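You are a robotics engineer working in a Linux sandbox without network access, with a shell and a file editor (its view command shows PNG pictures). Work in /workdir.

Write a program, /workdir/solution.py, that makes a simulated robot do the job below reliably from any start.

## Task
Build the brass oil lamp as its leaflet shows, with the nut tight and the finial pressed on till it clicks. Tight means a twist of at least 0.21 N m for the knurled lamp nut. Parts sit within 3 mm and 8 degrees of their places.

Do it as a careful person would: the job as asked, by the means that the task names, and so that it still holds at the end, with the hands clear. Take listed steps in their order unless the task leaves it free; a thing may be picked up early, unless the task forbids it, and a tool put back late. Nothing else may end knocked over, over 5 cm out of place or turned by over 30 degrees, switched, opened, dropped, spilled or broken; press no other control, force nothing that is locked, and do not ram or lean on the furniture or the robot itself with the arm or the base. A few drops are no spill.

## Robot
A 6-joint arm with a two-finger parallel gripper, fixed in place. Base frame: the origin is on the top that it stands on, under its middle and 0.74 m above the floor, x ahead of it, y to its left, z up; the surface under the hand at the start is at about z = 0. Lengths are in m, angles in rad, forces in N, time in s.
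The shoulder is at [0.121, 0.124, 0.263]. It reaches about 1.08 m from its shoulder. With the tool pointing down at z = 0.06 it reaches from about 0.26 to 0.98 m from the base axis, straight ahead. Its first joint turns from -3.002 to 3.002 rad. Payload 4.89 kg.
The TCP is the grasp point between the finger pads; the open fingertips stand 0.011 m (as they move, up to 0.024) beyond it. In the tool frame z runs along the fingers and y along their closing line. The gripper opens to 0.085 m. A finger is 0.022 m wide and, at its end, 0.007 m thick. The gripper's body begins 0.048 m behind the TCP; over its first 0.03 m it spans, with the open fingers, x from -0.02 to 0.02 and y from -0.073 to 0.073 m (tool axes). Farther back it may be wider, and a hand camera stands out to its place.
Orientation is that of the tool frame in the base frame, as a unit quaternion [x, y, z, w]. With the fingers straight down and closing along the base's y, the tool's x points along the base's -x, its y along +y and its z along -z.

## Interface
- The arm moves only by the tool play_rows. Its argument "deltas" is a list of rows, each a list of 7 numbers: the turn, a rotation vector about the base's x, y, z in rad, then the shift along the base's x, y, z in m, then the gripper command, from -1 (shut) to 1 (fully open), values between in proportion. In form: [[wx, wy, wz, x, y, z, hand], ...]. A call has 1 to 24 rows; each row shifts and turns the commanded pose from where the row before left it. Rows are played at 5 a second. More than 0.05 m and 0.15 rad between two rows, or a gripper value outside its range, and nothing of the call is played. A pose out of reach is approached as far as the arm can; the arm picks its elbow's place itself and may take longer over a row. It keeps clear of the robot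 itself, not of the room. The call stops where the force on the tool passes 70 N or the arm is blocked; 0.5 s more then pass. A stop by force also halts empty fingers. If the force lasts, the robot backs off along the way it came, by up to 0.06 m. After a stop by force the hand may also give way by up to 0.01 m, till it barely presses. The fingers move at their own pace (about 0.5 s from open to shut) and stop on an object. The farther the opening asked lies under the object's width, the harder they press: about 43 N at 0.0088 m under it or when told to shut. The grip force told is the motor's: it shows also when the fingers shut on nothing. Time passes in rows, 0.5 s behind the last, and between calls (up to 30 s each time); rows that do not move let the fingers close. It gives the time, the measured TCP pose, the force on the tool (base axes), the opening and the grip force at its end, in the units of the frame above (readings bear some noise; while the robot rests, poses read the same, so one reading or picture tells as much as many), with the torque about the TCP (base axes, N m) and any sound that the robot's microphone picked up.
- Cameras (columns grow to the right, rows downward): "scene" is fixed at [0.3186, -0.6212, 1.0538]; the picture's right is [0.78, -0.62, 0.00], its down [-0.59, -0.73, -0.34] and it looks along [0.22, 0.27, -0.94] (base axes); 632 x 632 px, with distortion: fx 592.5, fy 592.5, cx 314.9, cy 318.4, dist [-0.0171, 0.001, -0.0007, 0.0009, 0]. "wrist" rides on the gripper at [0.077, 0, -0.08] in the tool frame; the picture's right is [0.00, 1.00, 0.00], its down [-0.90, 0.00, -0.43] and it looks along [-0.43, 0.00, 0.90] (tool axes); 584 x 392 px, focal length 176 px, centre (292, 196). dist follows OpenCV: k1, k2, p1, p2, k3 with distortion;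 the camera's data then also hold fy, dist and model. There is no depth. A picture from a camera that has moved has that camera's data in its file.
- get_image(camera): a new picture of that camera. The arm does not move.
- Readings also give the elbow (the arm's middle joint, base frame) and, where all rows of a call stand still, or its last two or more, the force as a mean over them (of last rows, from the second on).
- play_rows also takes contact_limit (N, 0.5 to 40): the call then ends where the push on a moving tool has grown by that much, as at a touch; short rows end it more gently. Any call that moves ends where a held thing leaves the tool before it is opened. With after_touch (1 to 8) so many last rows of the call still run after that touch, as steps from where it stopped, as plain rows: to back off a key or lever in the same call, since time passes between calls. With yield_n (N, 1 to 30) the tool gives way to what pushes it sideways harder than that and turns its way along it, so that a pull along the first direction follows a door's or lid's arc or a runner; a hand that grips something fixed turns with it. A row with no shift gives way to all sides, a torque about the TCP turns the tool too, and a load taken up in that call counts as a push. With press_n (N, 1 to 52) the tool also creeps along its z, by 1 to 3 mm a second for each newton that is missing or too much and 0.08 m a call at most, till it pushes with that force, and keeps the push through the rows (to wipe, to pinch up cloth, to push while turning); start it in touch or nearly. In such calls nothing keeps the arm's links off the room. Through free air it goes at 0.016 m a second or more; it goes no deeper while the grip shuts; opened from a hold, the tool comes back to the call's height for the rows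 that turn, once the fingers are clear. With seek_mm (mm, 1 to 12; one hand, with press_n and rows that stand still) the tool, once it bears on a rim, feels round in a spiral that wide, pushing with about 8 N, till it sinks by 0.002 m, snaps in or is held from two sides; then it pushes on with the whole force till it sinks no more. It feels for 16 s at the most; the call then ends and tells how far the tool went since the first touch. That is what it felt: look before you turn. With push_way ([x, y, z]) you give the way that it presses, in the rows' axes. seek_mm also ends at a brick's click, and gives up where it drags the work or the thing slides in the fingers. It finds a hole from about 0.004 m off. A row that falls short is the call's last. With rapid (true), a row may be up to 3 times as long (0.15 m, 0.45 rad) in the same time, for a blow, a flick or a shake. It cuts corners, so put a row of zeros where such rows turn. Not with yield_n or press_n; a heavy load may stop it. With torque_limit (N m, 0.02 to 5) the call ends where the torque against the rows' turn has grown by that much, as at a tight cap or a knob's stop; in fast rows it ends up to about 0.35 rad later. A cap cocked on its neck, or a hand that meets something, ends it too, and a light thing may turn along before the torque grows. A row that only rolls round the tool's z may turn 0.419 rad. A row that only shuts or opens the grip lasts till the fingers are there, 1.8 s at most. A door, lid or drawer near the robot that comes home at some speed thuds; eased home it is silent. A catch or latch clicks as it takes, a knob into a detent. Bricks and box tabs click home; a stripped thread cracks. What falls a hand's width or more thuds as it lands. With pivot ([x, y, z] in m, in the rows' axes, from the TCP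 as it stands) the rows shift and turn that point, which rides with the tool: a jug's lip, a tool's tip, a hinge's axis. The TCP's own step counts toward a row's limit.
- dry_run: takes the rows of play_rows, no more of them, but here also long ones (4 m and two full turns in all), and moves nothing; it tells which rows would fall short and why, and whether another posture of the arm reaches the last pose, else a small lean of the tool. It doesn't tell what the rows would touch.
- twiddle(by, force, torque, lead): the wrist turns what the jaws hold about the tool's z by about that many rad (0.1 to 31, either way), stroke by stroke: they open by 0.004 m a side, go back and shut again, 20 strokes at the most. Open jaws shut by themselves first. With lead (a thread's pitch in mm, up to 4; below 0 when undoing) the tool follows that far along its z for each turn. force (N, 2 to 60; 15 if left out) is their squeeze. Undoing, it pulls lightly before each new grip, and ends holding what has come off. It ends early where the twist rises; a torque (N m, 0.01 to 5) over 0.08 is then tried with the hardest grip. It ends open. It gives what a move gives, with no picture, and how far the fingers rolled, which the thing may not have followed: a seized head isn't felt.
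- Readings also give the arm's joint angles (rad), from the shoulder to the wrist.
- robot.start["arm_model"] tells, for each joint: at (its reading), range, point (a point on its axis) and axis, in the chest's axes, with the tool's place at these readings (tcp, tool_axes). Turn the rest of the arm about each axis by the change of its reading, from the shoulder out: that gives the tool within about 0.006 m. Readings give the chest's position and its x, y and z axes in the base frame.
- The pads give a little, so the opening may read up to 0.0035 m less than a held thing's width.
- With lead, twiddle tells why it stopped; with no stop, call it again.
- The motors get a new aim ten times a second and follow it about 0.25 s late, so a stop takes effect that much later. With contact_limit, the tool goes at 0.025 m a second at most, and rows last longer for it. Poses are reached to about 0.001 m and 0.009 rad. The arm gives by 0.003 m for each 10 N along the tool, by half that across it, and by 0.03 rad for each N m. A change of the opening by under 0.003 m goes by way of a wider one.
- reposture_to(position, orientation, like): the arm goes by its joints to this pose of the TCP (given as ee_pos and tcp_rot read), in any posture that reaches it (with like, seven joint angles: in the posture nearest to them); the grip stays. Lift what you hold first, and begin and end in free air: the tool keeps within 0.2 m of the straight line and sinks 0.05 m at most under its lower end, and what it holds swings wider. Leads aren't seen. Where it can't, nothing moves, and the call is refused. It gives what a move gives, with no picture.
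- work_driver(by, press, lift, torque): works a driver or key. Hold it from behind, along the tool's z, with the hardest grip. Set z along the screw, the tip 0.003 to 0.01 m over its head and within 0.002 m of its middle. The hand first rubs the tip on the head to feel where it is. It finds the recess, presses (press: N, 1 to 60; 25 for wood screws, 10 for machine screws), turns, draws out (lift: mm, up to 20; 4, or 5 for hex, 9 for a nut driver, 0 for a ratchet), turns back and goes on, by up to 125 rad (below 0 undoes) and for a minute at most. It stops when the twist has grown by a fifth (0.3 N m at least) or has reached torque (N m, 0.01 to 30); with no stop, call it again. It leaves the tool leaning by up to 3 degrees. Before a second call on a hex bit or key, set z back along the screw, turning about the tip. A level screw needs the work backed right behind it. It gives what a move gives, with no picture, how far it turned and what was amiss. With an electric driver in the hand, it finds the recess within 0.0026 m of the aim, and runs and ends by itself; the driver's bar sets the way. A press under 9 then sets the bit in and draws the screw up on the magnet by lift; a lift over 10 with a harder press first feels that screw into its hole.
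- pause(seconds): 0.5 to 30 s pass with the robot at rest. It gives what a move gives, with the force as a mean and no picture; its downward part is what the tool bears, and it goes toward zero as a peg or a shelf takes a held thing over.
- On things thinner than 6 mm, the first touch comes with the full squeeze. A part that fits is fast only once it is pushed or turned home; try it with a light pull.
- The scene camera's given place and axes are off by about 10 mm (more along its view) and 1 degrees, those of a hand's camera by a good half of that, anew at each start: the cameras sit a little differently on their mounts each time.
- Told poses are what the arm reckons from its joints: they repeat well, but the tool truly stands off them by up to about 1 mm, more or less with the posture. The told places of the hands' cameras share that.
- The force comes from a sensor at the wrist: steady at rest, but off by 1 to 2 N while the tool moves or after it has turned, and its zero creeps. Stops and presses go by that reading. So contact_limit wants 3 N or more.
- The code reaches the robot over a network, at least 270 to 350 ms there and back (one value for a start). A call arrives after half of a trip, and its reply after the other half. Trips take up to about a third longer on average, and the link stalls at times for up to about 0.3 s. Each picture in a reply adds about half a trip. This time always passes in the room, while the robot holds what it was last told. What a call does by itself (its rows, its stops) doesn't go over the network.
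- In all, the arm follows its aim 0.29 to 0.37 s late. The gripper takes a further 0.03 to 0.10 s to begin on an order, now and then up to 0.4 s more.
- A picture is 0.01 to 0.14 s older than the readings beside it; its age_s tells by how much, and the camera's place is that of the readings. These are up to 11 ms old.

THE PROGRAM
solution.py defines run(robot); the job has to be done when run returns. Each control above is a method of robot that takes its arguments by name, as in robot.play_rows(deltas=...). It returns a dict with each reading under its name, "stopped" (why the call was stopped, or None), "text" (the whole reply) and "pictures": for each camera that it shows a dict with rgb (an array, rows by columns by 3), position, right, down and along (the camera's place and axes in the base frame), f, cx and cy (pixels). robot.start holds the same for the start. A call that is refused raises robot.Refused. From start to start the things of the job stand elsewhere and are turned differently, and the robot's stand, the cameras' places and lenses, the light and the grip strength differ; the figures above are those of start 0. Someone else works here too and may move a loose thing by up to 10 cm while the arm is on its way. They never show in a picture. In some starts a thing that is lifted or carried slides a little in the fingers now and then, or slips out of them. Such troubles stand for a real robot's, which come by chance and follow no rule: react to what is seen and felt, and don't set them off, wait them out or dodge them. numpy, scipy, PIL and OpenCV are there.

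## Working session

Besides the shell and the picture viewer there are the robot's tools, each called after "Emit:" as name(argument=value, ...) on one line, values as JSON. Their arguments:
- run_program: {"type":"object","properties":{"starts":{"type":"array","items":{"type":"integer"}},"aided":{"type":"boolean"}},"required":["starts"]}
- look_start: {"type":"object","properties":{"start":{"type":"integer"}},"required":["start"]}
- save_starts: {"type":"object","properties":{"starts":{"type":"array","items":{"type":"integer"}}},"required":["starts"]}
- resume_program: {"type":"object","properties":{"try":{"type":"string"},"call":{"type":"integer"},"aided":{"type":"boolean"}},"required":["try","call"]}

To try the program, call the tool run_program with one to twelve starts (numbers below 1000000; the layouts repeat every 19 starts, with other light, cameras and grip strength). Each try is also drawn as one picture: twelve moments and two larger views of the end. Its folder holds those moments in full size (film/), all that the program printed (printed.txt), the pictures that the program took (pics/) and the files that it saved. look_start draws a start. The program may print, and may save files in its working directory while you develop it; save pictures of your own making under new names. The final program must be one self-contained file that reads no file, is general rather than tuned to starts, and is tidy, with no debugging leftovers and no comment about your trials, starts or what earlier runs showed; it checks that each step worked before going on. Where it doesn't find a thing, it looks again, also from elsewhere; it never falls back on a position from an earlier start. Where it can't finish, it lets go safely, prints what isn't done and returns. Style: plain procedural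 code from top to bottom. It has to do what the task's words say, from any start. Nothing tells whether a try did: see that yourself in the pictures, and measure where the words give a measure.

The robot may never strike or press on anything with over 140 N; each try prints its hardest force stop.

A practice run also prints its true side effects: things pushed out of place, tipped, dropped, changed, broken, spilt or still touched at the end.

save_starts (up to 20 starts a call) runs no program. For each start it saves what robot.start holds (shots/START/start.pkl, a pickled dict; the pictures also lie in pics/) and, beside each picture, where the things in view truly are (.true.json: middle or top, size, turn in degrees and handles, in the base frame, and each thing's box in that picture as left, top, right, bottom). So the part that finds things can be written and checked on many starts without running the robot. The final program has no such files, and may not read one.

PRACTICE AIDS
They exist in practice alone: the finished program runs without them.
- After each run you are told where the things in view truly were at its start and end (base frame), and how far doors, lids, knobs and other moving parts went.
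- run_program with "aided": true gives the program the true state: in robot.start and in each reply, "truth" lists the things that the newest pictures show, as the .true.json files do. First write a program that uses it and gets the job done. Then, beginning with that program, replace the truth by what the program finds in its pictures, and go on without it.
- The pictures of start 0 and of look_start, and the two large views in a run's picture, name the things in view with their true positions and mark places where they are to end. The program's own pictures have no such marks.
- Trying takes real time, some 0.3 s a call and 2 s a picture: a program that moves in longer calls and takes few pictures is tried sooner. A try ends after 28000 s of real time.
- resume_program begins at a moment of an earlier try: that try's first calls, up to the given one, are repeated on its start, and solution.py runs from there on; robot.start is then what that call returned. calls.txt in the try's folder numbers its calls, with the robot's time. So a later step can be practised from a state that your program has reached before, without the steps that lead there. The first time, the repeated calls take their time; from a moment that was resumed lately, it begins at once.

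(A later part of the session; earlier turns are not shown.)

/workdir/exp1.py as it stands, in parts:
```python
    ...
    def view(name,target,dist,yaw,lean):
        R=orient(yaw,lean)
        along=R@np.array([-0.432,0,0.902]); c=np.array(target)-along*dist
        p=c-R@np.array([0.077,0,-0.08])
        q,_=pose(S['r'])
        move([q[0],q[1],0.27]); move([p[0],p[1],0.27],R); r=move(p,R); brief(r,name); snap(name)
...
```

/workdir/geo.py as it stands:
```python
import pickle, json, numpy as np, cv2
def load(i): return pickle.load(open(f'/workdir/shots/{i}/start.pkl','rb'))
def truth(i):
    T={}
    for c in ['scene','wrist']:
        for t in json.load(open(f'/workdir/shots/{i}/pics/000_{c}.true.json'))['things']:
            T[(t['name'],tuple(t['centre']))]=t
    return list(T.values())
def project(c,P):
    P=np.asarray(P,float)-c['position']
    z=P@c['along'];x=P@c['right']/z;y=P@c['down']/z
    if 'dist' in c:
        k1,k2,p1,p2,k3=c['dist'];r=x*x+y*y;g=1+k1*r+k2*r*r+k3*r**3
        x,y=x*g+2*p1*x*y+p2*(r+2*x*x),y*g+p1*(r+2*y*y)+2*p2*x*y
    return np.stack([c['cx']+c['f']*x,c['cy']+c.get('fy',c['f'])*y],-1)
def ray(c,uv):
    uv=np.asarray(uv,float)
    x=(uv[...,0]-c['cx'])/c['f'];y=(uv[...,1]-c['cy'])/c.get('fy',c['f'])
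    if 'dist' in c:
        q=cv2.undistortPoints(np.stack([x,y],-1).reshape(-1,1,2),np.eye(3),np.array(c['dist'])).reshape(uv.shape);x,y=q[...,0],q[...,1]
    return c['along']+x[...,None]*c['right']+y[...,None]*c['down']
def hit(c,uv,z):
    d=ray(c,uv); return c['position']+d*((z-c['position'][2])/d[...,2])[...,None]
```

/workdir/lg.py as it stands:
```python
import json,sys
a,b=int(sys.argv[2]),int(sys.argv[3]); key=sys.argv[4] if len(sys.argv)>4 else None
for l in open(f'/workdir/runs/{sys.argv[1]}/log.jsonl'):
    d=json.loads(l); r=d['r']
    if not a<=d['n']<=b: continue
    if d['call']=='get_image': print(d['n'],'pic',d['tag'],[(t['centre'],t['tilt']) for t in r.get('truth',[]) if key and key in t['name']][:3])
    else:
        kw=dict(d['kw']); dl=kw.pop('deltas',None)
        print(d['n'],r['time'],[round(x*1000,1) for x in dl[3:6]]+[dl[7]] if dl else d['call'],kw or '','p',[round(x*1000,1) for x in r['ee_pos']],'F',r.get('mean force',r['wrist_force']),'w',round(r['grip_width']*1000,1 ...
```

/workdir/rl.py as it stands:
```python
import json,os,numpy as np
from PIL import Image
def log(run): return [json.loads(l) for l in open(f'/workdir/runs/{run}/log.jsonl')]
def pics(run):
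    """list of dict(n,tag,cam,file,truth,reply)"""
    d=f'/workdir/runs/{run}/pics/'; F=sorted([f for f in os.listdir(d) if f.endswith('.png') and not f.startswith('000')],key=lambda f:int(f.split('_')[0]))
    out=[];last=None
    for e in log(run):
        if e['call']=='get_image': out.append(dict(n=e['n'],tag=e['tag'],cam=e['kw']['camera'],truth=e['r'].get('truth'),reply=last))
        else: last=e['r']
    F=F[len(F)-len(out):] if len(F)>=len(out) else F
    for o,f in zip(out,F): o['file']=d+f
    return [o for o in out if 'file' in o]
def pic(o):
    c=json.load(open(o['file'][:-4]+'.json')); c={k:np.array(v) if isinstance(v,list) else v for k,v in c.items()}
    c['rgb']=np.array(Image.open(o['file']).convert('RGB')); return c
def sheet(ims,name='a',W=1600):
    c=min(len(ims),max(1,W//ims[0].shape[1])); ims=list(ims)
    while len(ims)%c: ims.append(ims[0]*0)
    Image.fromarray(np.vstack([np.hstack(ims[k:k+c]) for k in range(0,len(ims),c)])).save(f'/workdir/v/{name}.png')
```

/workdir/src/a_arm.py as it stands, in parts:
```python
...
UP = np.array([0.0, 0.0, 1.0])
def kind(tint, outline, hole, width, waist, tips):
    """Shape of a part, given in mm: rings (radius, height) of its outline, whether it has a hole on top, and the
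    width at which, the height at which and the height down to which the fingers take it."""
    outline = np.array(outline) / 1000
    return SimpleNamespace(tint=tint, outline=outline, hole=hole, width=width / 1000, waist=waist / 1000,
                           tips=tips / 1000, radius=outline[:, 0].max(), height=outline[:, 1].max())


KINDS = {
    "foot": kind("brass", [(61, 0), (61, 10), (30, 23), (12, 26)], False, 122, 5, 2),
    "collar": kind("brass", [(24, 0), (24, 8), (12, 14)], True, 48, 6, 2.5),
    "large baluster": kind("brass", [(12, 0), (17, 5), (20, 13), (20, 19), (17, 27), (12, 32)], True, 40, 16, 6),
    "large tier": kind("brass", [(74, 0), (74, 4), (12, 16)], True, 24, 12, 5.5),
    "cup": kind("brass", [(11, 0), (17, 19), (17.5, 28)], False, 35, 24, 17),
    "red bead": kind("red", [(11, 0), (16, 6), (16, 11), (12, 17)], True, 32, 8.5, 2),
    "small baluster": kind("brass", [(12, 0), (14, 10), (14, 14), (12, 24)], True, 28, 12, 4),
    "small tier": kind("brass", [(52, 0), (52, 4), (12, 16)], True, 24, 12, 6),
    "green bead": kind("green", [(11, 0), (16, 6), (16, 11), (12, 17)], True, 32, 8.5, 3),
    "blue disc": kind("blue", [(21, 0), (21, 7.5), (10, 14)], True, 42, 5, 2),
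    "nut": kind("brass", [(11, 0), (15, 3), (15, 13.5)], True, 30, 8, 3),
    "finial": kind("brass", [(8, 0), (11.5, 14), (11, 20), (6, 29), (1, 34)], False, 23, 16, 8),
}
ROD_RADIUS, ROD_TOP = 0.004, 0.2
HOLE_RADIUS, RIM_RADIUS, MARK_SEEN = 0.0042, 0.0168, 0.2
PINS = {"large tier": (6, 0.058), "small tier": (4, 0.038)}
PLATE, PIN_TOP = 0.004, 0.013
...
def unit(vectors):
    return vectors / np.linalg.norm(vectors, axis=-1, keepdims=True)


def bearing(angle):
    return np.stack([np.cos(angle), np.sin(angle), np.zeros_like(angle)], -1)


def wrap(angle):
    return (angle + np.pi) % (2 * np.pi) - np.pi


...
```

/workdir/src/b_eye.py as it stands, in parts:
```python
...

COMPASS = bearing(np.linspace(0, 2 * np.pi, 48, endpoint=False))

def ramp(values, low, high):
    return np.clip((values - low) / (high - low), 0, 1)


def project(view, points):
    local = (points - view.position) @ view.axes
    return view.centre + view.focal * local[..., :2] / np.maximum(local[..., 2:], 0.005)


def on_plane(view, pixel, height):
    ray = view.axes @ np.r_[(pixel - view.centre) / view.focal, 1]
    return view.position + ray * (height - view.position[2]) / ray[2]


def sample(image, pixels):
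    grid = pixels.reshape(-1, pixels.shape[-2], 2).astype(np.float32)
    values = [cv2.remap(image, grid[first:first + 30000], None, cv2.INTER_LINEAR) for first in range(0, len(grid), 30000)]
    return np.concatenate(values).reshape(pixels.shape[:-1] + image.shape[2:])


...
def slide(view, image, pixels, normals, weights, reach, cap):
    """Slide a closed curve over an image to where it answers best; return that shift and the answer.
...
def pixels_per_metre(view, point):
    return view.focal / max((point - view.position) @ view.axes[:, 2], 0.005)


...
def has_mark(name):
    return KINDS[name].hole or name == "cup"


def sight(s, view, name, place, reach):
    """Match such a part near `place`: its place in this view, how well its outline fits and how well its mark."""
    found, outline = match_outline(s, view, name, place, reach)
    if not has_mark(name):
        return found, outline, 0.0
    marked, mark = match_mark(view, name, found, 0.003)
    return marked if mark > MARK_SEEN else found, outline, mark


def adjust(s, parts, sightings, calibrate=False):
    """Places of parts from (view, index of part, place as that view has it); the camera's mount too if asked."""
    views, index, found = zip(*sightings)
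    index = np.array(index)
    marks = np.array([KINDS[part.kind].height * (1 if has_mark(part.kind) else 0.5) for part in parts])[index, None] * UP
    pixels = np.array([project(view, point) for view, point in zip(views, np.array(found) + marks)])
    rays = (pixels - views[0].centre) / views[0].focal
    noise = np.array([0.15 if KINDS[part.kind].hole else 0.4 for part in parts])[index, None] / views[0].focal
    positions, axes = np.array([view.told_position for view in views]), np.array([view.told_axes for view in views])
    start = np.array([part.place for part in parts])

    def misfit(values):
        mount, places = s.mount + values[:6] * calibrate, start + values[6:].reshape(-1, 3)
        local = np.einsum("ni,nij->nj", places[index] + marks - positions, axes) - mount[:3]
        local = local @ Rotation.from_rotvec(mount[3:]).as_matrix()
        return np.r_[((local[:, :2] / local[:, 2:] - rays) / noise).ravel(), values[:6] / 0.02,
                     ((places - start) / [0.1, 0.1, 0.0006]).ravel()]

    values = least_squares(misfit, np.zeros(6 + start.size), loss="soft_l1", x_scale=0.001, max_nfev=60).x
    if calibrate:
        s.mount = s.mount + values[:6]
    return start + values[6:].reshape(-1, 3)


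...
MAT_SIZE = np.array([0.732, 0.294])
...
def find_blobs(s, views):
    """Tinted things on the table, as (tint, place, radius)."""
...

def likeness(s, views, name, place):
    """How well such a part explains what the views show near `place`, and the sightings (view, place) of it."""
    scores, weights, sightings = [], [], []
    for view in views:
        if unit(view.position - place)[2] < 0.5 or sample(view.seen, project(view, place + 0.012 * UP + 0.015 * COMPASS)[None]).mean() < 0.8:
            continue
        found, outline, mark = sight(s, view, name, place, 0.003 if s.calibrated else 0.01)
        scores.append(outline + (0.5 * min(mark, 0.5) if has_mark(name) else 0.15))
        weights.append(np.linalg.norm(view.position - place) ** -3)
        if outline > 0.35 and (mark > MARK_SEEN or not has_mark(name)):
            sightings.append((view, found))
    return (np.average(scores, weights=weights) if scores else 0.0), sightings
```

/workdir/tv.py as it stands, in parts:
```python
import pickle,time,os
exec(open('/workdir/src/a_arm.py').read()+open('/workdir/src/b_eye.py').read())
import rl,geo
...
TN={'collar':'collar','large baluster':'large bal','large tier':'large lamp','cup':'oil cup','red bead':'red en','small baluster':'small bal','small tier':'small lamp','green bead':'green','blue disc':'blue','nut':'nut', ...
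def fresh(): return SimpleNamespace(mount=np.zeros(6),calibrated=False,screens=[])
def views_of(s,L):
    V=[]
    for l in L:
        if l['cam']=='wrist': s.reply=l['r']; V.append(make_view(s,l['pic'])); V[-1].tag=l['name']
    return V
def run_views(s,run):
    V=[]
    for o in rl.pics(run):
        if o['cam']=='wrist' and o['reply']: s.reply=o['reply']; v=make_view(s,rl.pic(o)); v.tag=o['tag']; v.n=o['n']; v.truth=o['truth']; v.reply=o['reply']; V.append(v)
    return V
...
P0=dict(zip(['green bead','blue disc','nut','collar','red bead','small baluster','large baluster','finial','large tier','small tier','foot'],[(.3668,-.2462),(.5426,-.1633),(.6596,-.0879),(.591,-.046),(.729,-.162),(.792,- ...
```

View /workdir/v/a.png

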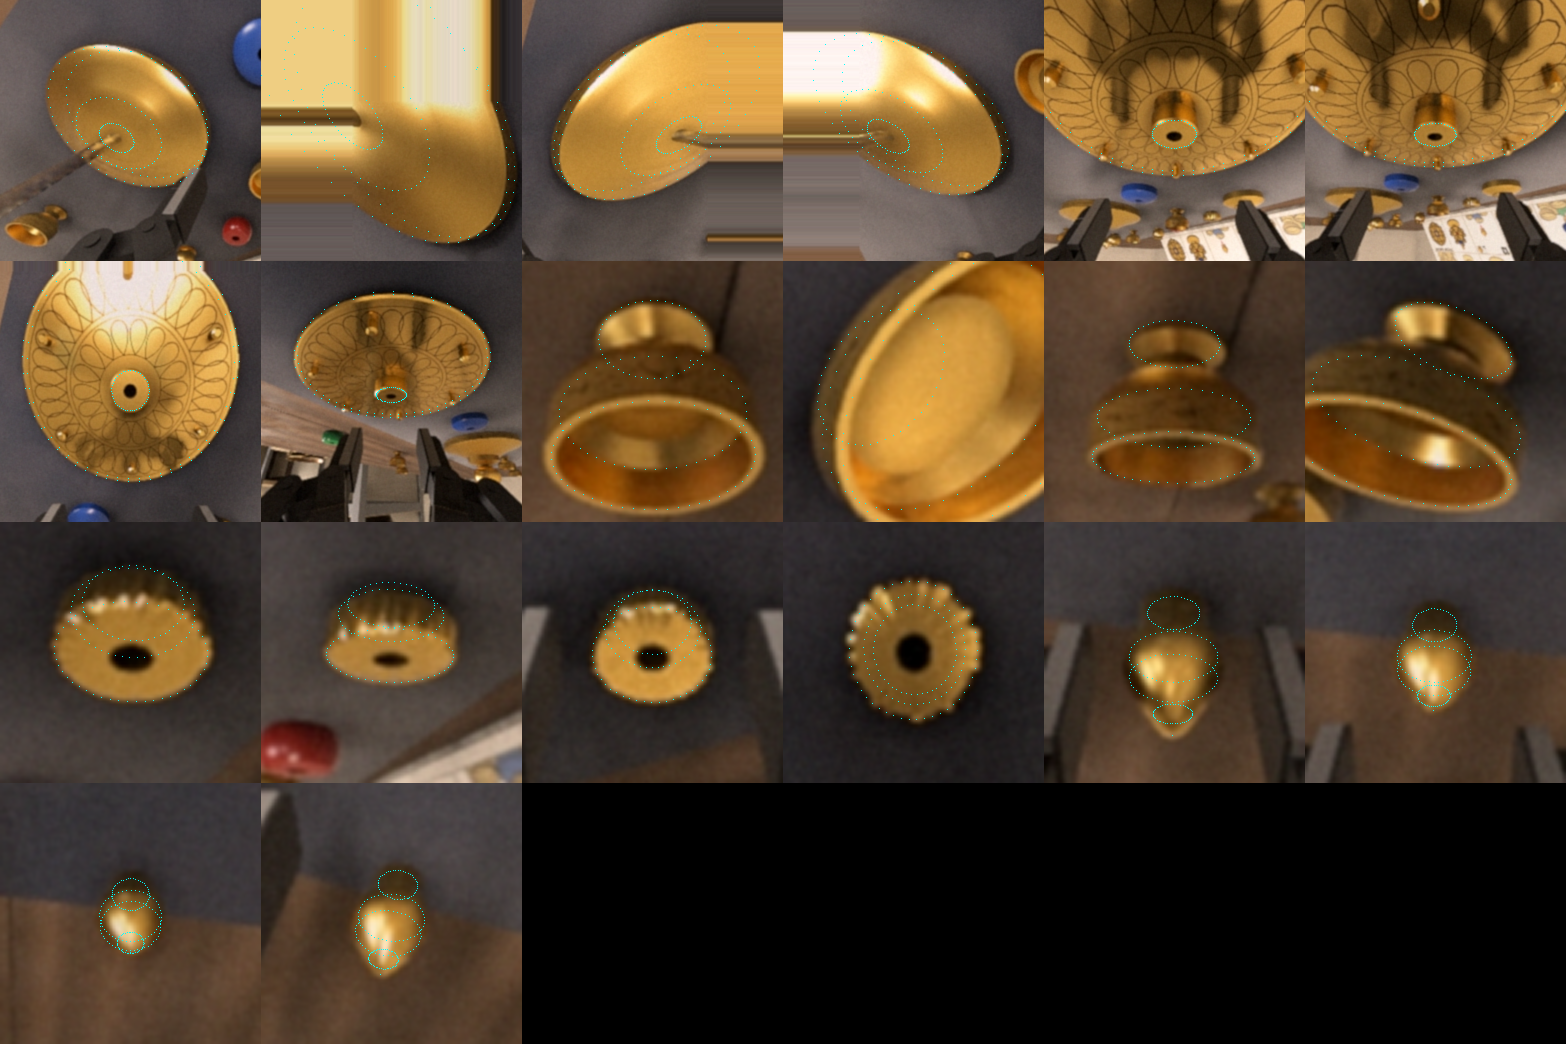

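```bash
cd /workdir && python - <<'E'
t=open('src/a_arm.py').read()
a=t.index('KINDS = {'); b=t.index('ROD_RADIUS, ROD_TOP')
t=t[:a]+'''KINDS = {
    "foot": kind("brass", [(59.5, 0), (60, 5), (45, 15), (30, 22), (12, 26)], False, 120, 5, 2),
    "collar": kind("brass", [(22.5, 0), (23.5, 8), (12, 14)], True, 48, 6, 2.5),
    "large baluster": kind("brass", [(10, 0), (14.5, 5), (18.5, 13), (19, 19), (15.5, 27), (11, 32)], True, 40, 16, 6),
    "large tier": kind("brass", [(73.5, 0), (74, 4), (12, 16)], True, 24, 12, 5.5),
    "cup": kind("brass", [(10.5, 0), (16.5, 19), (17.5, 28)], False, 35, 24, 17),
    "red bead": kind("red", [(12, 0), (16.5, 6), (16, 11), (12.5, 17)], True, 32, 8.5, 2),
    "small baluster": kind("brass", [(11, 0), (13, 10), (13, 14), (12, 24)], True, 28, 12, 4),
    "small tier": kind("brass", [(51, 0), (51.5, 4), (12, 16)], True, 24, 12, 6),
    "green bead": kind("green", [(10.5, 0), (14.5, 6), (15, 11), (12, 17)], True, 32, 8.5, 3),
    "blue disc": kind("blue", [(20.5, 0), (21.3, 7.5), (10, 13.3)], True, 42, 5, 2),
    "nut": kind("brass", [(10, 0), (12.5, 3), (14, 13.2)], True, 29, 8, 3),
    "finial": kind("brass", [(7.5, 0), (11, 14), (10.5, 20), (4.5, 29), (0.5, 34)], False, 24, 16, 8),
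}
'''+t[b:]
t=t.replace('(6, 0.058), "small tier": (4, 0.038)','(6, 0.0586), "small tier": (4, 0.0386)')
open('src/a_arm.py','w').write(t)
t=open('src/b_eye.py').read()
a=t.index('def likeness')
t=t[:a]+'''def shows(view, name, place):
    """Whether such a part would be in plain sight in this view."""
    rim = project(view, place + 0.012 * UP + KINDS[name].radius * COMPASS)
    return unit(view.position - place)[2] > 0.5 and sample(view.seen, rim[None]).mean() > 0.75


def examine(s, views, name, place, reach):
    """Try such a part near `place`: how well it explains the views, its best place, and the views that show it well."""
    views = sorted((view for view in views if shows(view, name, place)), key=lambda view: np.linalg.norm(view.position - place))[:7]
    if not views:
        return 0.0, place, []
    found, outlines, marks = (np.array(column) for column in zip(*(sight(s, view, name, place, reach) for view in views)))
    scales = np.array([pixels_per_metre(view, place) for view in views])
    scores = outlines + (0.6 * np.minimum(marks, 0.5) if has_mark(name) else 0.15)
    misses = np.linalg.norm(found[:, None] - found, axis=2) * scales
    agreement = np.exp(-0.5 * (misses / (1.5 if s.calibrated else 6)) ** 2) * scores * scales ** 2
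    best = agreement[agreement.sum(1).argmax()]
    clear = (outlines > 0.25) & ((marks > MARK_SEEN) | (not has_mark(name))) & (best > 0.1 * scores * scales ** 2)
    return (best.sum() / (scales ** 2).sum(), np.average(found, 0, np.maximum(best, 1e-9)),
            [(view, point) for view, point, good in zip(views, found, clear) if good])


def identify(s, views, blobs, names):
    """Share the blobs out among the named parts. Returns a part or None for each name, and the blobs left over."""
    trials = {}
    for index, (tint, place, radius) in enumerate(blobs):
        beyond = -MAT_SIZE[0] / 2 - (place - s.mat_middle) @ s.mat_axes[0]
        for name in set(names):
            if KINDS[name].tint == tint and abs(radius - KINDS[name].radius) < 0.008 + 0.1 * radius:
                score, found, sightings = examine(s, views, name, place, 0.005 if s.calibrated else 0.012)
                trials[name, index] = SimpleNamespace(kind=name, place=found, sightings=sightings,
                                                      score=score - 0.3 * ramp(beyond, 0.02, 0.06))
    scores = np.array([[trials[name, index].score if (name, index) in trials else 0 for index in range(len(blobs))]
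                       + [LIKE_ENOUGH] * len(names) for name in names])
    chosen = linear_sum_assignment(scores, maximize=True)[1]
    s.trials = trials
    return ([trials.get((name, index)) for name, index in zip(names, chosen)],
            [blob for index, blob in enumerate(blobs) if index not in chosen])
'''
t=t.replace('''def adjust(s, parts, sightings, calibrate=False):
    """Places of parts from (view, index of part, place as that view has it); the camera's mount too if asked."""
    views, index, found = zip(*sightings)
    index = np.array(index)
    marks = np.array([KINDS[part.kind].height * (1 if has_mark(part.kind) else 0.5) for part in parts])[index, None] * UP
    pixels = np.array([project(view, point) for view, point in zip(views, np.array(found) + marks)])
    rays = (pixels - views[0].centre) / views[0].focal
''','''def adjust(s, parts, calibrate=False):
    """Fit the places of parts to their sightings, each a view and a pixel; the camera's mount too if asked."""
    index = np.array([number for number, part in enumerate(parts) for _ in part.sightings])
    views, pixels = zip(*(sighting for part in parts for sighting in part.sightings))
    marks = np.array([mark_height(part.kind) for part in parts])[index, None] * UP
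    rays = (np.array(pixels) - views[0].centre) / views[0].focal
''')
t=t.replace('''    if calibrate:
        s.mount = s.mount + values[:6]
    return start + values[6:].reshape(-1, 3)
''','''    s.mount = s.mount + values[:6] * calibrate
    for part, change in zip(parts, values[6:].reshape(-1, 3)):
        part.place = part.place + change * [1, 1, 0]
''')
t=t.replace('''def sight(s,''','''def mark_height(name):
    return KINDS[name].height * (1 if has_mark(name) else 0.5)


def sight(s,''')
t=t.replace("[(view, point) for view, point, good in zip(views, found, clear) if good])","[(view, project(view, point + mark_height(name) * UP)) for view, point, good in zip(views, found, clear) if good])")
t=t.replace("COMPASS = bearing","LIKE_ENOUGH = 0.2\nCOMPASS = bearing")
open('src/b_eye.py','w').write(t)
E
cat > tv3.py <<'E'
from tv import *
R=pickle.load(open('v/rooms.pkl','rb'))
ALL=[n for n in KINDS if n!='cup']+['cup']*10
for st in (1,6,9,11,13):
    s=R[st];L=pickle.load(open(f'runs/008_start{st}/log.pkl','rb'));V=views_of(s,L);t0=time.time()
    first=['large tier','small tier','red bead','green bead','blue disc']
    P,_=identify(s,V,find_blobs(s,V),first); P=[p for p in P if p and p.sightings]
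    adjust(s,P,True); s.calibrated=True
    print(st,'mount',s.mount*1000,[(round(p.score,2),len(p.sightings)) for p in P])
    V=views_of(s,L); B=find_blobs(s,V); P,rest=identify(s,V,B,ALL)
    T=[t for l in L for t in l['truth']]
    out=[]
    for n,p in zip(ALL,P):
        if p is None: out.append(n+' MISSING'); continue
        i=[k[1] for k,v in s.trials.items() if v is p][0]
        alt=max([(v.score,k[0]) for k,v in s.trials.items() if k[1]==i and v is not p],default=(0,''))
        t=min(T,key=lambda t:np.linalg.norm(np.array(t['centre'][:2])-p.place[:2])); d=np.linalg.norm(np.array(t['centre'][:2])-p.place[:2])
        out.append(f"{n[:7]} {p.score:.2f}/{alt[0]:.2f}{alt[1][:7]} n{len(p.sightings)} "+(f"{d*1000:.1f}"+('' if TN[n] in t['name'] else ' WRONG') if d<.02 else '?'))
    print('  ',' | '.join(out)); ch=[k[1] for k,v in s.trials.items() if any(v is p for p in P)]
    print('   rest',sorted([(round(float(v.score),2),k[0]) for k,v in s.trials.items() if k[1] not in ch])[-3:],round(time.time()-t0,1))
E
python tv3.py
```

```text
1 mount [  1.86  -4.59   7.33  -0.9  -13.91  -3.57] [(np.float64(0.8), 5), (np.float64(0.75), 5), (np.float64(0.67), 3), (np.float64(0.97), 3), (np.float64(0.63), 5)]
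   foot 0.60/0.08small t n7 3.4 | collar 0.91/0.25large b n4 2.4 | large b 0.90/0.70cup n4 2.6 | large t 0.81/0.27foot n5 1.3 | red bea 0.84/0.00 n4 1.9 | small b 0.69/0.54finial n2 4.3 | small t 0.84/0.20foot n6 1.3 | green b 1.09/0.00 n4 ? | blue di 0.76/0.00 n6 ? | nut 0.85/0.61finial n7 ? | finial 0.80/0.38nut n7 ? | cup 0.92/0.57large b n6 ? | cup 0.83/0.31large b n6 2.0 | cup 0.92/0.53large b n7 2.0 | cup 0.93/0.57large b n6 2.7 | cup 0.95/0.51large b n7 1.8 | cup 0.95/0.43large b n7 2.5 | cup 0.85/0.61large b n5 2.7 | cup 0.98/0.40large b n7 1.7 | cup 0.92/0.55large b n7 2.9 | cup 0.88/0.34large b n6 2.3
   rest [(0.1, 'finial'), (0.11, 'collar'), (0.17, 'finial')] 10.3
6 mount [ 6.25 -4.63 -2.13 -3.86 -1.21 -1.56] [(np.float64(0.84), 4), (np.float64(0.96), 2), (np.float64(1.06), 4), (np.float64(1.06), 7), (np.float64(0.96), 7)]
   foot 0.46/0.15small t n6 1.5 | collar 1.05/0.35nut n7 0.7 | large b 0.96/0.61small b n5 0.3 | large t 0.92/0.17foot n5 0.9 | red bea 1.17/0.00 n4 0.9 | small b 0.91/0.72finial n7 0.6 | small t 0.97/0.27foot n2 1.3 | green b 1.18/0.00 n7 ? | blue di 1.07/0.00 n7 ? | nut 0.95/0.53finial n7 ? | finial 0.72/0.18large b n7 ? | cup 0.85/0.48large b n7 1.5 | cup 0.87/0.61large b n3 1.1 | cup 0.93/0.61large b n6 0.6 | cup 0.97/0.53large b n7 1.2 | cup 0.94/0.45large b n7 1.4 | cup 0.96/0.46large b n7 0.9 | cup 0.88/0.40large b n7 0.3 | cup 0.84/0.59large b n4 1.0 | cup 0.96/0.55large b n7 1.1 | cup 0.97/0.43large b n7 ?
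   rest [(0.07, 'finial'), (0.09, 'red bead'), (0.15, 'cup')] 9.4
9 mount [-5.06 -3.15 -4.37  0.9  -6.09  0.91] [(np.float64(0.78), 4), (np.float64(1.04), 2), (np.float64(0.88), 7), (np.float64(1.0), 3), (np.float64(0.89), 7)]
   foot 0.64/0.13small t n7 2.0 | collar 0.97/0.32large b n5 0.7 | large b 1.03/0.73cup n6 1.1 | large t 0.95/0.15foot n4 0.8 | red bea 1.05/0.00 n7 1.0 | small b 0.92/0.71nut n6 2.4 | small t 1.04/0.35foot n2 0.9 | green b 1.15/0.00 n4 ? | blue di 1.09/0.00 n7 ? | nut 1.01/0.55finial n7 ? | finial 0.64/0.26small b n6 ? | cup 0.99/0.49large b n7 1.4 | cup 0.97/0.41large b n7 0.8 | cup 0.94/0.54large b n7 2.1 | cup 0.99/0.51large b n7 1.6 | cup 0.97/0.49large b n7 1.2 | cup 0.99/0.54large b n7 1.6 | cup 0.94/0.28large b n7 1.1 | cup 0.86/0.53large b n5 0.9 | cup 0.84/0.56large b n6 1.8 | cup 1.01/0.47large b n7 1.1
   rest [(0.32, 'collar'), (0.32, 'large baluster'), (0.34, 'cup')] 9.7
11 mount [-3.97 -3.08  3.04  8.71  5.67  0.51] [(np.float64(0.82), 4), (np.float64(0.83), 4), (np.float64(1.04), 5), (np.float64(0.97), 7), (np.float64(0.97), 7)]
   foot 0.51/0.14small t n6 2.6 | collar 1.01/0.53nut n7 0.6 | large b 1.07/0.66cup n7 0.8 | large t 0.91/0.25foot n5 0.4 | red bea 1.12/0.00 n5 0.8 | small b 0.97/0.58finial n7 0.6 | small t 0.94/0.13foot n4 1.2 | green b 1.14/0.00 n7 ? | blue di 1.12/0.00 n7 ? | nut 1.00/0.51finial n7 ? | finial 0.81/0.24small b n7 ? | cup 0.90/0.63large b n4 0.5 | cup 1.01/0.53large b n7 0.9 | cup 1.01/0.45large b n7 1.4 | cup 1.02/0.51large b n7 1.0 | cup 1.02/0.48large b n7 0.7 | cup 0.94/0.49large b n7 1.2 | cup 0.91/0.34large b n7 ? | cup 0.85/0.33small b n6 0.8 | cup 0.35/0.40finial n2 0.3 | cup 0.97/0.42large b n7 0.4
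   rest [(0.19, 'large baluster'), (0.22, 'finial'), (0.22, 'nut')] 10.0
13 mount [-1.9   4.71  5.95  8.02 -5.36  9.49] [(np.float64(0.87), 6), (np.float64(1.02), 2), (np.float64(0.99), 7), (np.float64(1.1), 7), (np.float64(1.04), 7)]
   foot 0.54/0.10small t n7 3.4 | collar 1.00/0.37nut n7 2.3 | large b 0.99/0.84cup n6 2.5 | large t 0.84/0.17foot n6 2.8 | red bea 0.97/0.00 n7 2.5 | small b 0.94/0.68finial n7 1.6 | small t 0.98/0.37foot n2 1.4 | green b 1.14/0.00 n7 ? | blue di 1.08/0.00 n7 ? | nut 0.92/0.56finial n7 ? | finial 0.68/0.19small b n7 ? | cup 0.99/0.53large b n7 2.4 | cup 0.92/0.53small b n3 2.5 | cup 0.91/0.49large b n7 2.2 | cup 0.90/0.61large b n5 2.5 | cup 0.97/0.39large b n6 2.8 | cup 0.95/0.56large b n7 ? | cup 0.99/0.47large b n6 2.5 | cup 0.90/0.58large b n6 2.5 | cup 0.87/0.44large b n5 2.5 | cup 0.85/0.39large b n7 3.4
   rest [(0.14, 'large baluster'), (0.18, 'red bead'), (0.27, 'finial')] 8.7
```

```bash
cd /workdir
python lg.py 012_start0 14 22 | cut -c1-170; python lg.py 012_start0 84 96 | cut -c1-170; python lg.py 014_start0 95 135 | grep -v pic | cut -c1-190 | tail -28; python - <<'E'
import geo,numpy as np
for i in range(19):
    s=geo.load(i); p=np.array(s['ee_pos']); c=s['pictures']['scene']; h=np.array(c['position'])-np.array(c['along'])*c['position'][2]/c['along'][2]
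    T=geo.truth(i); m=np.mean([t['centre'] for t in T],0)
    az=lambda q:np.degrees(np.arctan2(q[1],q[0]-.06)).round()
    print((i,round(np.hypot(p[0]-.06,p[1]),2),round(p[2],2),int(az(p)),int(az(h)),int(az(m))).__repr__().replace('np.float64',''),end=' ')
E
```

```text
14 21.4 [-0.8, 0.5, -27.6, 3]  p [610.4, -254.8, 230.2] F [-0.5, 0.1, -1.5] w 45.1  
15 22.9 [-0.0, -0.4, 0.4, 3]  p [610.7, -255.0, 231.2] F [-0.3, 0.6, -2.1] w 45.1  
16 24.4 [-0.2, -0.1, -0.4, 3]  p [610.5, -255.0, 230.4] F [0.4, 0.7, -1.8] w 45.1  
17 25.9 [0.0, 0.0, 0.0, 3]  p [610.4, -255.1, 230.4] F [0.28, 0.62, -1.59] w 45.1  
18 pic over collar []
19 28.0 [-1.4, -1.0, 0.2, 3]  p [608.5, -256.3, 230.6] F [0.0, -0.2, -1.6] w 45.1  
20 29.5 [0.5, 0.2, 0.0, 3]  p [609.3, -256.0, 230.7] F [0.5, -0.1, -1.8] w 45.1  
21 pic over2 collar []
22 38.4 [0.0, 0.0, -180.1, 19] {'contact_limit': 4} p [609.7, -256.3, 54.8] F [-0.5, 0.2, 0.0] w 44.9 stopped in row 19: the force on the tool changed by as much  
84 143.9 [-192.0, 441.8, 100.5, 24]  p [562.1, -231.2, 222.3] F [0.4, -0.2, -0.1] w 35.5  
85 145.4 [0.0, 0.0, -65.2, 3]  p [561.9, -231.3, 157.4] F [-0.5, 0.2, -0.7] w 35.5  
86 pic above cup []
87 147.4 [0.0, -0.1, -27.5, 3]  p [562.0, -231.4, 129.9] F [0.3, -0.3, -0.6] w 35.5  
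88 148.9 [0.0, 0.0, 0.0, 3]  p [562.1, -231.5, 130.0] F [0.02, -0.18, -0.38] w 35.5  
89 pic over cup []
90 151.0 [0.0, 0.0, -15.1, 2] {'contact_limit': 4} p [562.1, -231.4, 119.5] F [0.4, -0.2, -1.2] w 35.5 stopped in row 2: the force on the tool changed by as much a 
91 152.6 [0.0, 0.0, 0.0, 3]  p [562.1, -231.4, 119.5] F [0.19, -0.23, -1.24] w 35.5  
92 pic seated cup []
93 154.5 [0.0, 0.0, 0.0, 2]  p [562.1, -231.4, 119.5] F [0.27, -0.13, -0.81] w 43.7  
94 155.8 [0.0, 0.0, 50.0, 2]  p [562.1, -231.1, 170.1] F [0.2, 0.1, -0.3] w 43.7  
95 pic after cup []
96 pic tier2 []
95 797.0 twiddle {'by': 12.6, 'force': 15, 'lead': 1.25, 'torque': 0.3} p [617.4, -260.5, 204.6] F [-0.04, 0.79, -0.47] w 40.3  
97 857.9 twiddle {'by': 12.6, 'force': 15, 'lead': 1.25, 'torque': 0.3} p [618.0, -261.0, 201.4] F [-0.86, 0.81, -0.58] w 40.1 the twist at the wrist rose to the torque asked for 
99 859.8 [0.0, 0.0, 0.0, 2]  p [618.0, -261.0, 201.4] F [-0.99, 0.78, -0.67] w 44.9  
100 861.3 [0.0, 0.0, 60.0, 3]  p [617.6, -260.7, 261.4] F [-0.5, 0.9, -0.3] w 44.9  
102 864.2 [-24.8, 19.0, -46.4, 7]  p [593.7, -242.0, 215.1] F [-0.5, -2.5, -1.0] w 44.9  
104 866.0 [0.0, 0.0, 50.0, 2]  p [593.7, -241.7, 265.5] F [-0.4, -1.5, -1.1] w 44.9  
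105 870.2 [330.5, -200.6, -150.8, 14]  p [923.7, -443.0, 113.8] F [-0.1, -0.5, -1.2] w 38.9  
107 872.4 [-0.5, 1.7, -44.1, 4]  p [922.6, -441.2, 69.4] F [-0.4, -0.2, -0.4] w 38.9  
108 873.9 [0.6, -0.1, 0.3, 3]  p [923.9, -441.6, 69.8] F [-0.4, -0.3, -0.4] w 38.9  
109 875.4 [-0.5, 0.2, -0.1, 3]  p [922.8, -440.9, 69.7] F [-0.4, -0.8, -0.6] w 38.9  
110 876.9 [0.2, -0.2, -0.0, 3]  p [922.9, -441.0, 70.0] F [-0.1, -0.4, -0.7] w 38.9  
111 878.4 [0.1, -0.2, -0.2, 3]  p [923.0, -441.2, 69.6] F [-0.3, -0.3, -0.6] w 38.9  
113 881.2 [0.2, -0.1, -34.9, 2] {'contact_limit': 6} p [923.4, -441.6, 34.4] F [0.0, -0.7, 0.0] w 38.9  
115 883.2 [0.0, 0.0, 0.0, 2]  p [923.4, -441.6, 34.4] F [-0.01, -0.47, -0.15] w 25.9  
116 884.7 [0.0, 0.0, 0.0, 2]  p [923.4, -441.6, 34.5] F [-0.16, -0.07, 0.01] w 24.0  
118 886.6 [0.0, 0.0, 80.0, 3]  p [923.4, -441.6, 114.6] F [0.0, 0.1, -1.1] w 24.0  
119 889.8 [-311.2, 185.0, 149.9, 11]  p [612.1, -256.4, 264.4] F [0.0, 0.1, -0.7] w 24.0  
121 891.8 [0.1, -0.2, -26.9, 3]  p [612.3, -256.5, 237.8] F [-0.3, 0.2, -0.4] w 24.0  
122 893.3 [0.0, 0.0, 0.0, 3]  p [612.4, -256.5, 237.8] F [-0.26, 0.06, -0.03] w 24.0  
124 896.3 [0.0, 0.0, -19.3, 10] {'contact_limit': 4} p [612.1, -256.6, 226.0] F [0.8, -0.7, -2.2] w 24.0 stopped in row 9: the force on the tool changed by as much a snap
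125 897.8 [0.0, 0.0, 0.0, 3]  p [612.1, -256.6, 226.0] F [0.32, -0.33, -3.21] w 24.0  
128 900.3 [0.0, 0.0, 0.0, 2]  p [612.5, -256.8, 226.5] F [0.04, -0.26, -1.06] w 31.7  
129 901.6 [0.0, 0.0, 50.0, 2]  p [612.2, -256.5, 276.5] F [0.0, 0.0, -0.5] w 31.7  
131 904.1 [-27.3, 20.9, -41.5, 5]  p [585.3, -236.5, 235.4] F [0.8, -1.3, -2.0] w 31.7  
(0, (0.47), (0.32), -10, -33, -26) (1, (0.54), (0.34), -11, -31, -28) (2, (0.53), (0.32), -29, -20, -27) (3, (0.58), (0.29), -55, -72, -73) (4, (0.41), (0.28), -40, -74, -76) (5, (0.58), (0.34), -76, -27, -26) (6, (0.6), (0.29), -53, -18, -26) (7, (0.43), (0.35), -6, -23, -25) (8, (0.59), (0.26), -82, -73, -74) (9, (0.56), (0.26), -48, -70, -72) (10, (0.59), (0.29), -27, -22, -28) (11, (0.64), (0.33), 110, 80, 74) (12, (0.56), (0.35), 5, -52, -72) (13, (0.57), (0.33), 28, -15, -27) (14, (0.49), (0.31), -70, -24, -25) (15, (0.54), (0.29), -35, -17, -25) (16, (0.45), (0.25), 8, -27, -30) (17, (0.54), (0.25), -34, -13, -19) (18, (0.59), (0.34), -63, -75, -72) 
```

```bash
cd /workdir && cat >> src/b_eye.py <<'E'


def match_rod(view, place, reach):
    """Where the bright end of the rod fits in a view from the side, and how well."""
    tip = place + ROD_TOP * UP
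    rings = [radius * COMPASS - depth * UP for radius, depth in ((0.002, 0), (ROD_RADIUS, 0.002))]
    cap, axis = project(view, tip + np.vstack(rings)), project(view, tip - np.linspace(0.003, 0.018, 12)[:, None] * UP)
    upward = unit(axis[0] - axis[-1])
    across = upward[::-1] * [1, -1]
    normals = COMPASS[COMPASS[:, :2] @ upward > 0.3, :2]
    half = np.ptp(cap @ across) / 2
    pixels = np.vstack([cap[(cap @ normals.T).argmax(0)], axis + 0.95 * half * across, axis - 0.95 * half * across])
    normals = np.vstack([normals, np.repeat([across, -across], len(axis), 0)])
    offset, answer = slide(view, np.ascontiguousarray(view.logs[..., 2]), pixels, normals, [1, 0, -1],
                           reach * pixels_per_metre(view, tip), 0.5)
    return on_plane(view, project(view, tip) + offset, tip[2]) - ROD_TOP * UP, answer / 0.5


def pin_angle(views, name, place):
    """The bearing of a tier's first pin, and how clearly it stands out. Pins are the spots on their circle that
    remain once the thin engraved lines are closed up."""
    count, radius = PINS[name]
    angles = np.radians(np.arange(0, 360, 0.25))
    spots = 0
    for view in views:
        scale = pixels_per_metre(view, place) * 0.001
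        smooth = cv2.morphologyEx(view.logs, cv2.MORPH_CLOSE, np.ones((3, 3), np.uint8))
        detail = np.linalg.norm(cv2.GaussianBlur(smooth, (0, 0), 0.7 * scale) - cv2.GaussianBlur(smooth, (0, 0), 3 * scale), axis=2)
        detail = cv2.GaussianBlur(np.minimum(detail, 0.4), (0, 0), 1.2 * scale)
        pixels = project(view, place + radius * bearing(angles) + np.linspace(PLATE + 0.002, PIN_TOP, 4)[:, None, None] * UP)
        spots = spots + ((sample(detail, pixels) - np.median(sample(detail, pixels))) * sample(view.seen, pixels)).mean(0)
    spots = spots.reshape(count, -1).mean(0)
    turns = wrap((angles[:len(spots)] - angles[spots.argmax()]) * count) / count
    peak = np.maximum(spots - (spots.max() + np.median(spots)) / 2, 0) * (abs(turns) < 0.006 / radius)
    rival = spots[abs(turns) > 0.009 / radius].max()
    return angles[spots.argmax()] + np.average(turns, weights=peak), 1 - rival / spots.max()
E
cat > tv2.py <<'E'
from tv import *
s=fresh(); s.wood=np.array([.22,.25]); s.mount=pickle.load(open('v/mount0.pkl','rb')); s.calibrated=True
V=run_views(s,'012_start0'); W=views_of(s,pickle.load(open('runs/004_start0/log.pkl','rb')))
off=np.array([.0017,-.00105,0]); rod=np.array([.6166,-.26,0])+off
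for v in W+V:
    if v.tag.startswith(('rod','above','tier ','after')) and 'cup' not in v.tag:
        f,a=match_rod(v,rod,.006); d=f-rod; h=unit((rod-v.position)*[1,1,0])
        print(v.tag,'el',round(np.degrees(np.arcsin(unit(v.position-rod-.2*UP)[2]))),'dist',round(np.linalg.norm(v.position-rod-.2*UP),2),'depth %.1f side %.1f'%(d@h*1000,np.cross(h,d)[2]*1000),round(a,2),'null %.2f'%match_rod(v,rod+.02*np.cross(h,UP),.006)[1])
for name,z in (('large tier',.072),('small tier',.129)):
    n=PINS[name][0]
    for group,pl in (([v for v in V if v.tag=='tier '+name],rod+z*UP),([v for v in W if v.tag.startswith(name[0]+'tier')],np.r_[P0[name],0]+off),([v for v in V if v.tag in('hover '+name,'near '+name)],np.r_[P0[name],0]+off)):
        t=[t for t in ([v for v in V if v.tag==('tier ' if pl[2] else 'hover ')+name][0].truth) if TN[name] in t['name']][0]
        e=lambda g:(lambda a,c:(round(float(np.degrees(wrap((a-np.radians(t['yaw']+180/n))*n)/n)),1),round(float(c),2)))(*pin_angle(g,name,pl))
        print(name,pl[2],[e([v]) for v in group],e(group))
E
python tv2.py
```

```text
rod_top el 88 dist 0.13 depth 0.6 side 0.3 0.49 null 0.19
rod_side el 47 dist 0.08 depth 0.3 side -0.3 0.99 null 0.23
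rod_side2 el 31 dist 0.06 depth 1.3 side -0.2 0.7 null 0.25
above collar el 30 dist 0.14 depth 2.6 side 0.2 0.83 null 0.23
after collar el 27 dist 0.14 depth 2.0 side 0.9 0.74 null 0.24
above large baluster el 31 dist 0.14 depth 1.6 side 0.4 0.85 null 0.22
after large baluster el 28 dist 0.14 depth 2.7 side 0.3 0.88 null 0.23
above large tier el 34 dist 0.15 depth 0.5 side -3.6 0.27 null 0.96
after large tier el 31 dist 0.14 depth 2.0 side -0.1 0.84 null 0.29
tier large tier el 80 dist 0.12 depth -0.2 side -0.2 0.98 null 0.32
tier large tier el 80 dist 0.13 depth 0.2 side -0.1 0.99 null 0.27
above red bead el 32 dist 0.15 depth 0.8 side 0.1 0.74 null 0.17
after red bead el 29 dist 0.14 depth 2.6 side -0.1 0.86 null 0.17
above small baluster el 42 dist 0.16 depth 1.7 side -0.2 0.99 null 0.05
after small baluster el 40 dist 0.15 depth 1.8 side -0.0 0.96 null 0.06
above small tier el 61 dist 0.17 depth 5.3 side -0.9 0.37 null 0.65
after small tier el 59 dist 0.16 depth -5.7 side -1.1 0.94 null 0.25
tier small tier el 81 dist 0.13 depth 0.1 side -0.2 0.99 null 0.37
tier small tier el 80 dist 0.13 depth 0.3 side -0.1 0.91 null 0.31
large tier 0.072 [(-0.4, 0.97), (-0.5, 0.96)] (-0.4, 0.97)
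large tier 0.0 [(-0.3, 0.83), (-0.3, 0.79), (-0.1, 0.81)] (-0.2, 0.91)
large tier 0.0 [(-0.5, 0.95), (0.3, 0.85)] (-0.1, 0.9)
small tier 0.129 [(0.5, 0.8), (-1.2, 0.88)] (-0.4, 0.85)
small tier 0.0 [(0.0, 0.9), (0.2, 0.67), (0.6, 0.88)] (0.2, 0.91)
small tier 0.0 [(-0.6, 0.92), (1.6, 0.51)] (0.3, 0.78)
```

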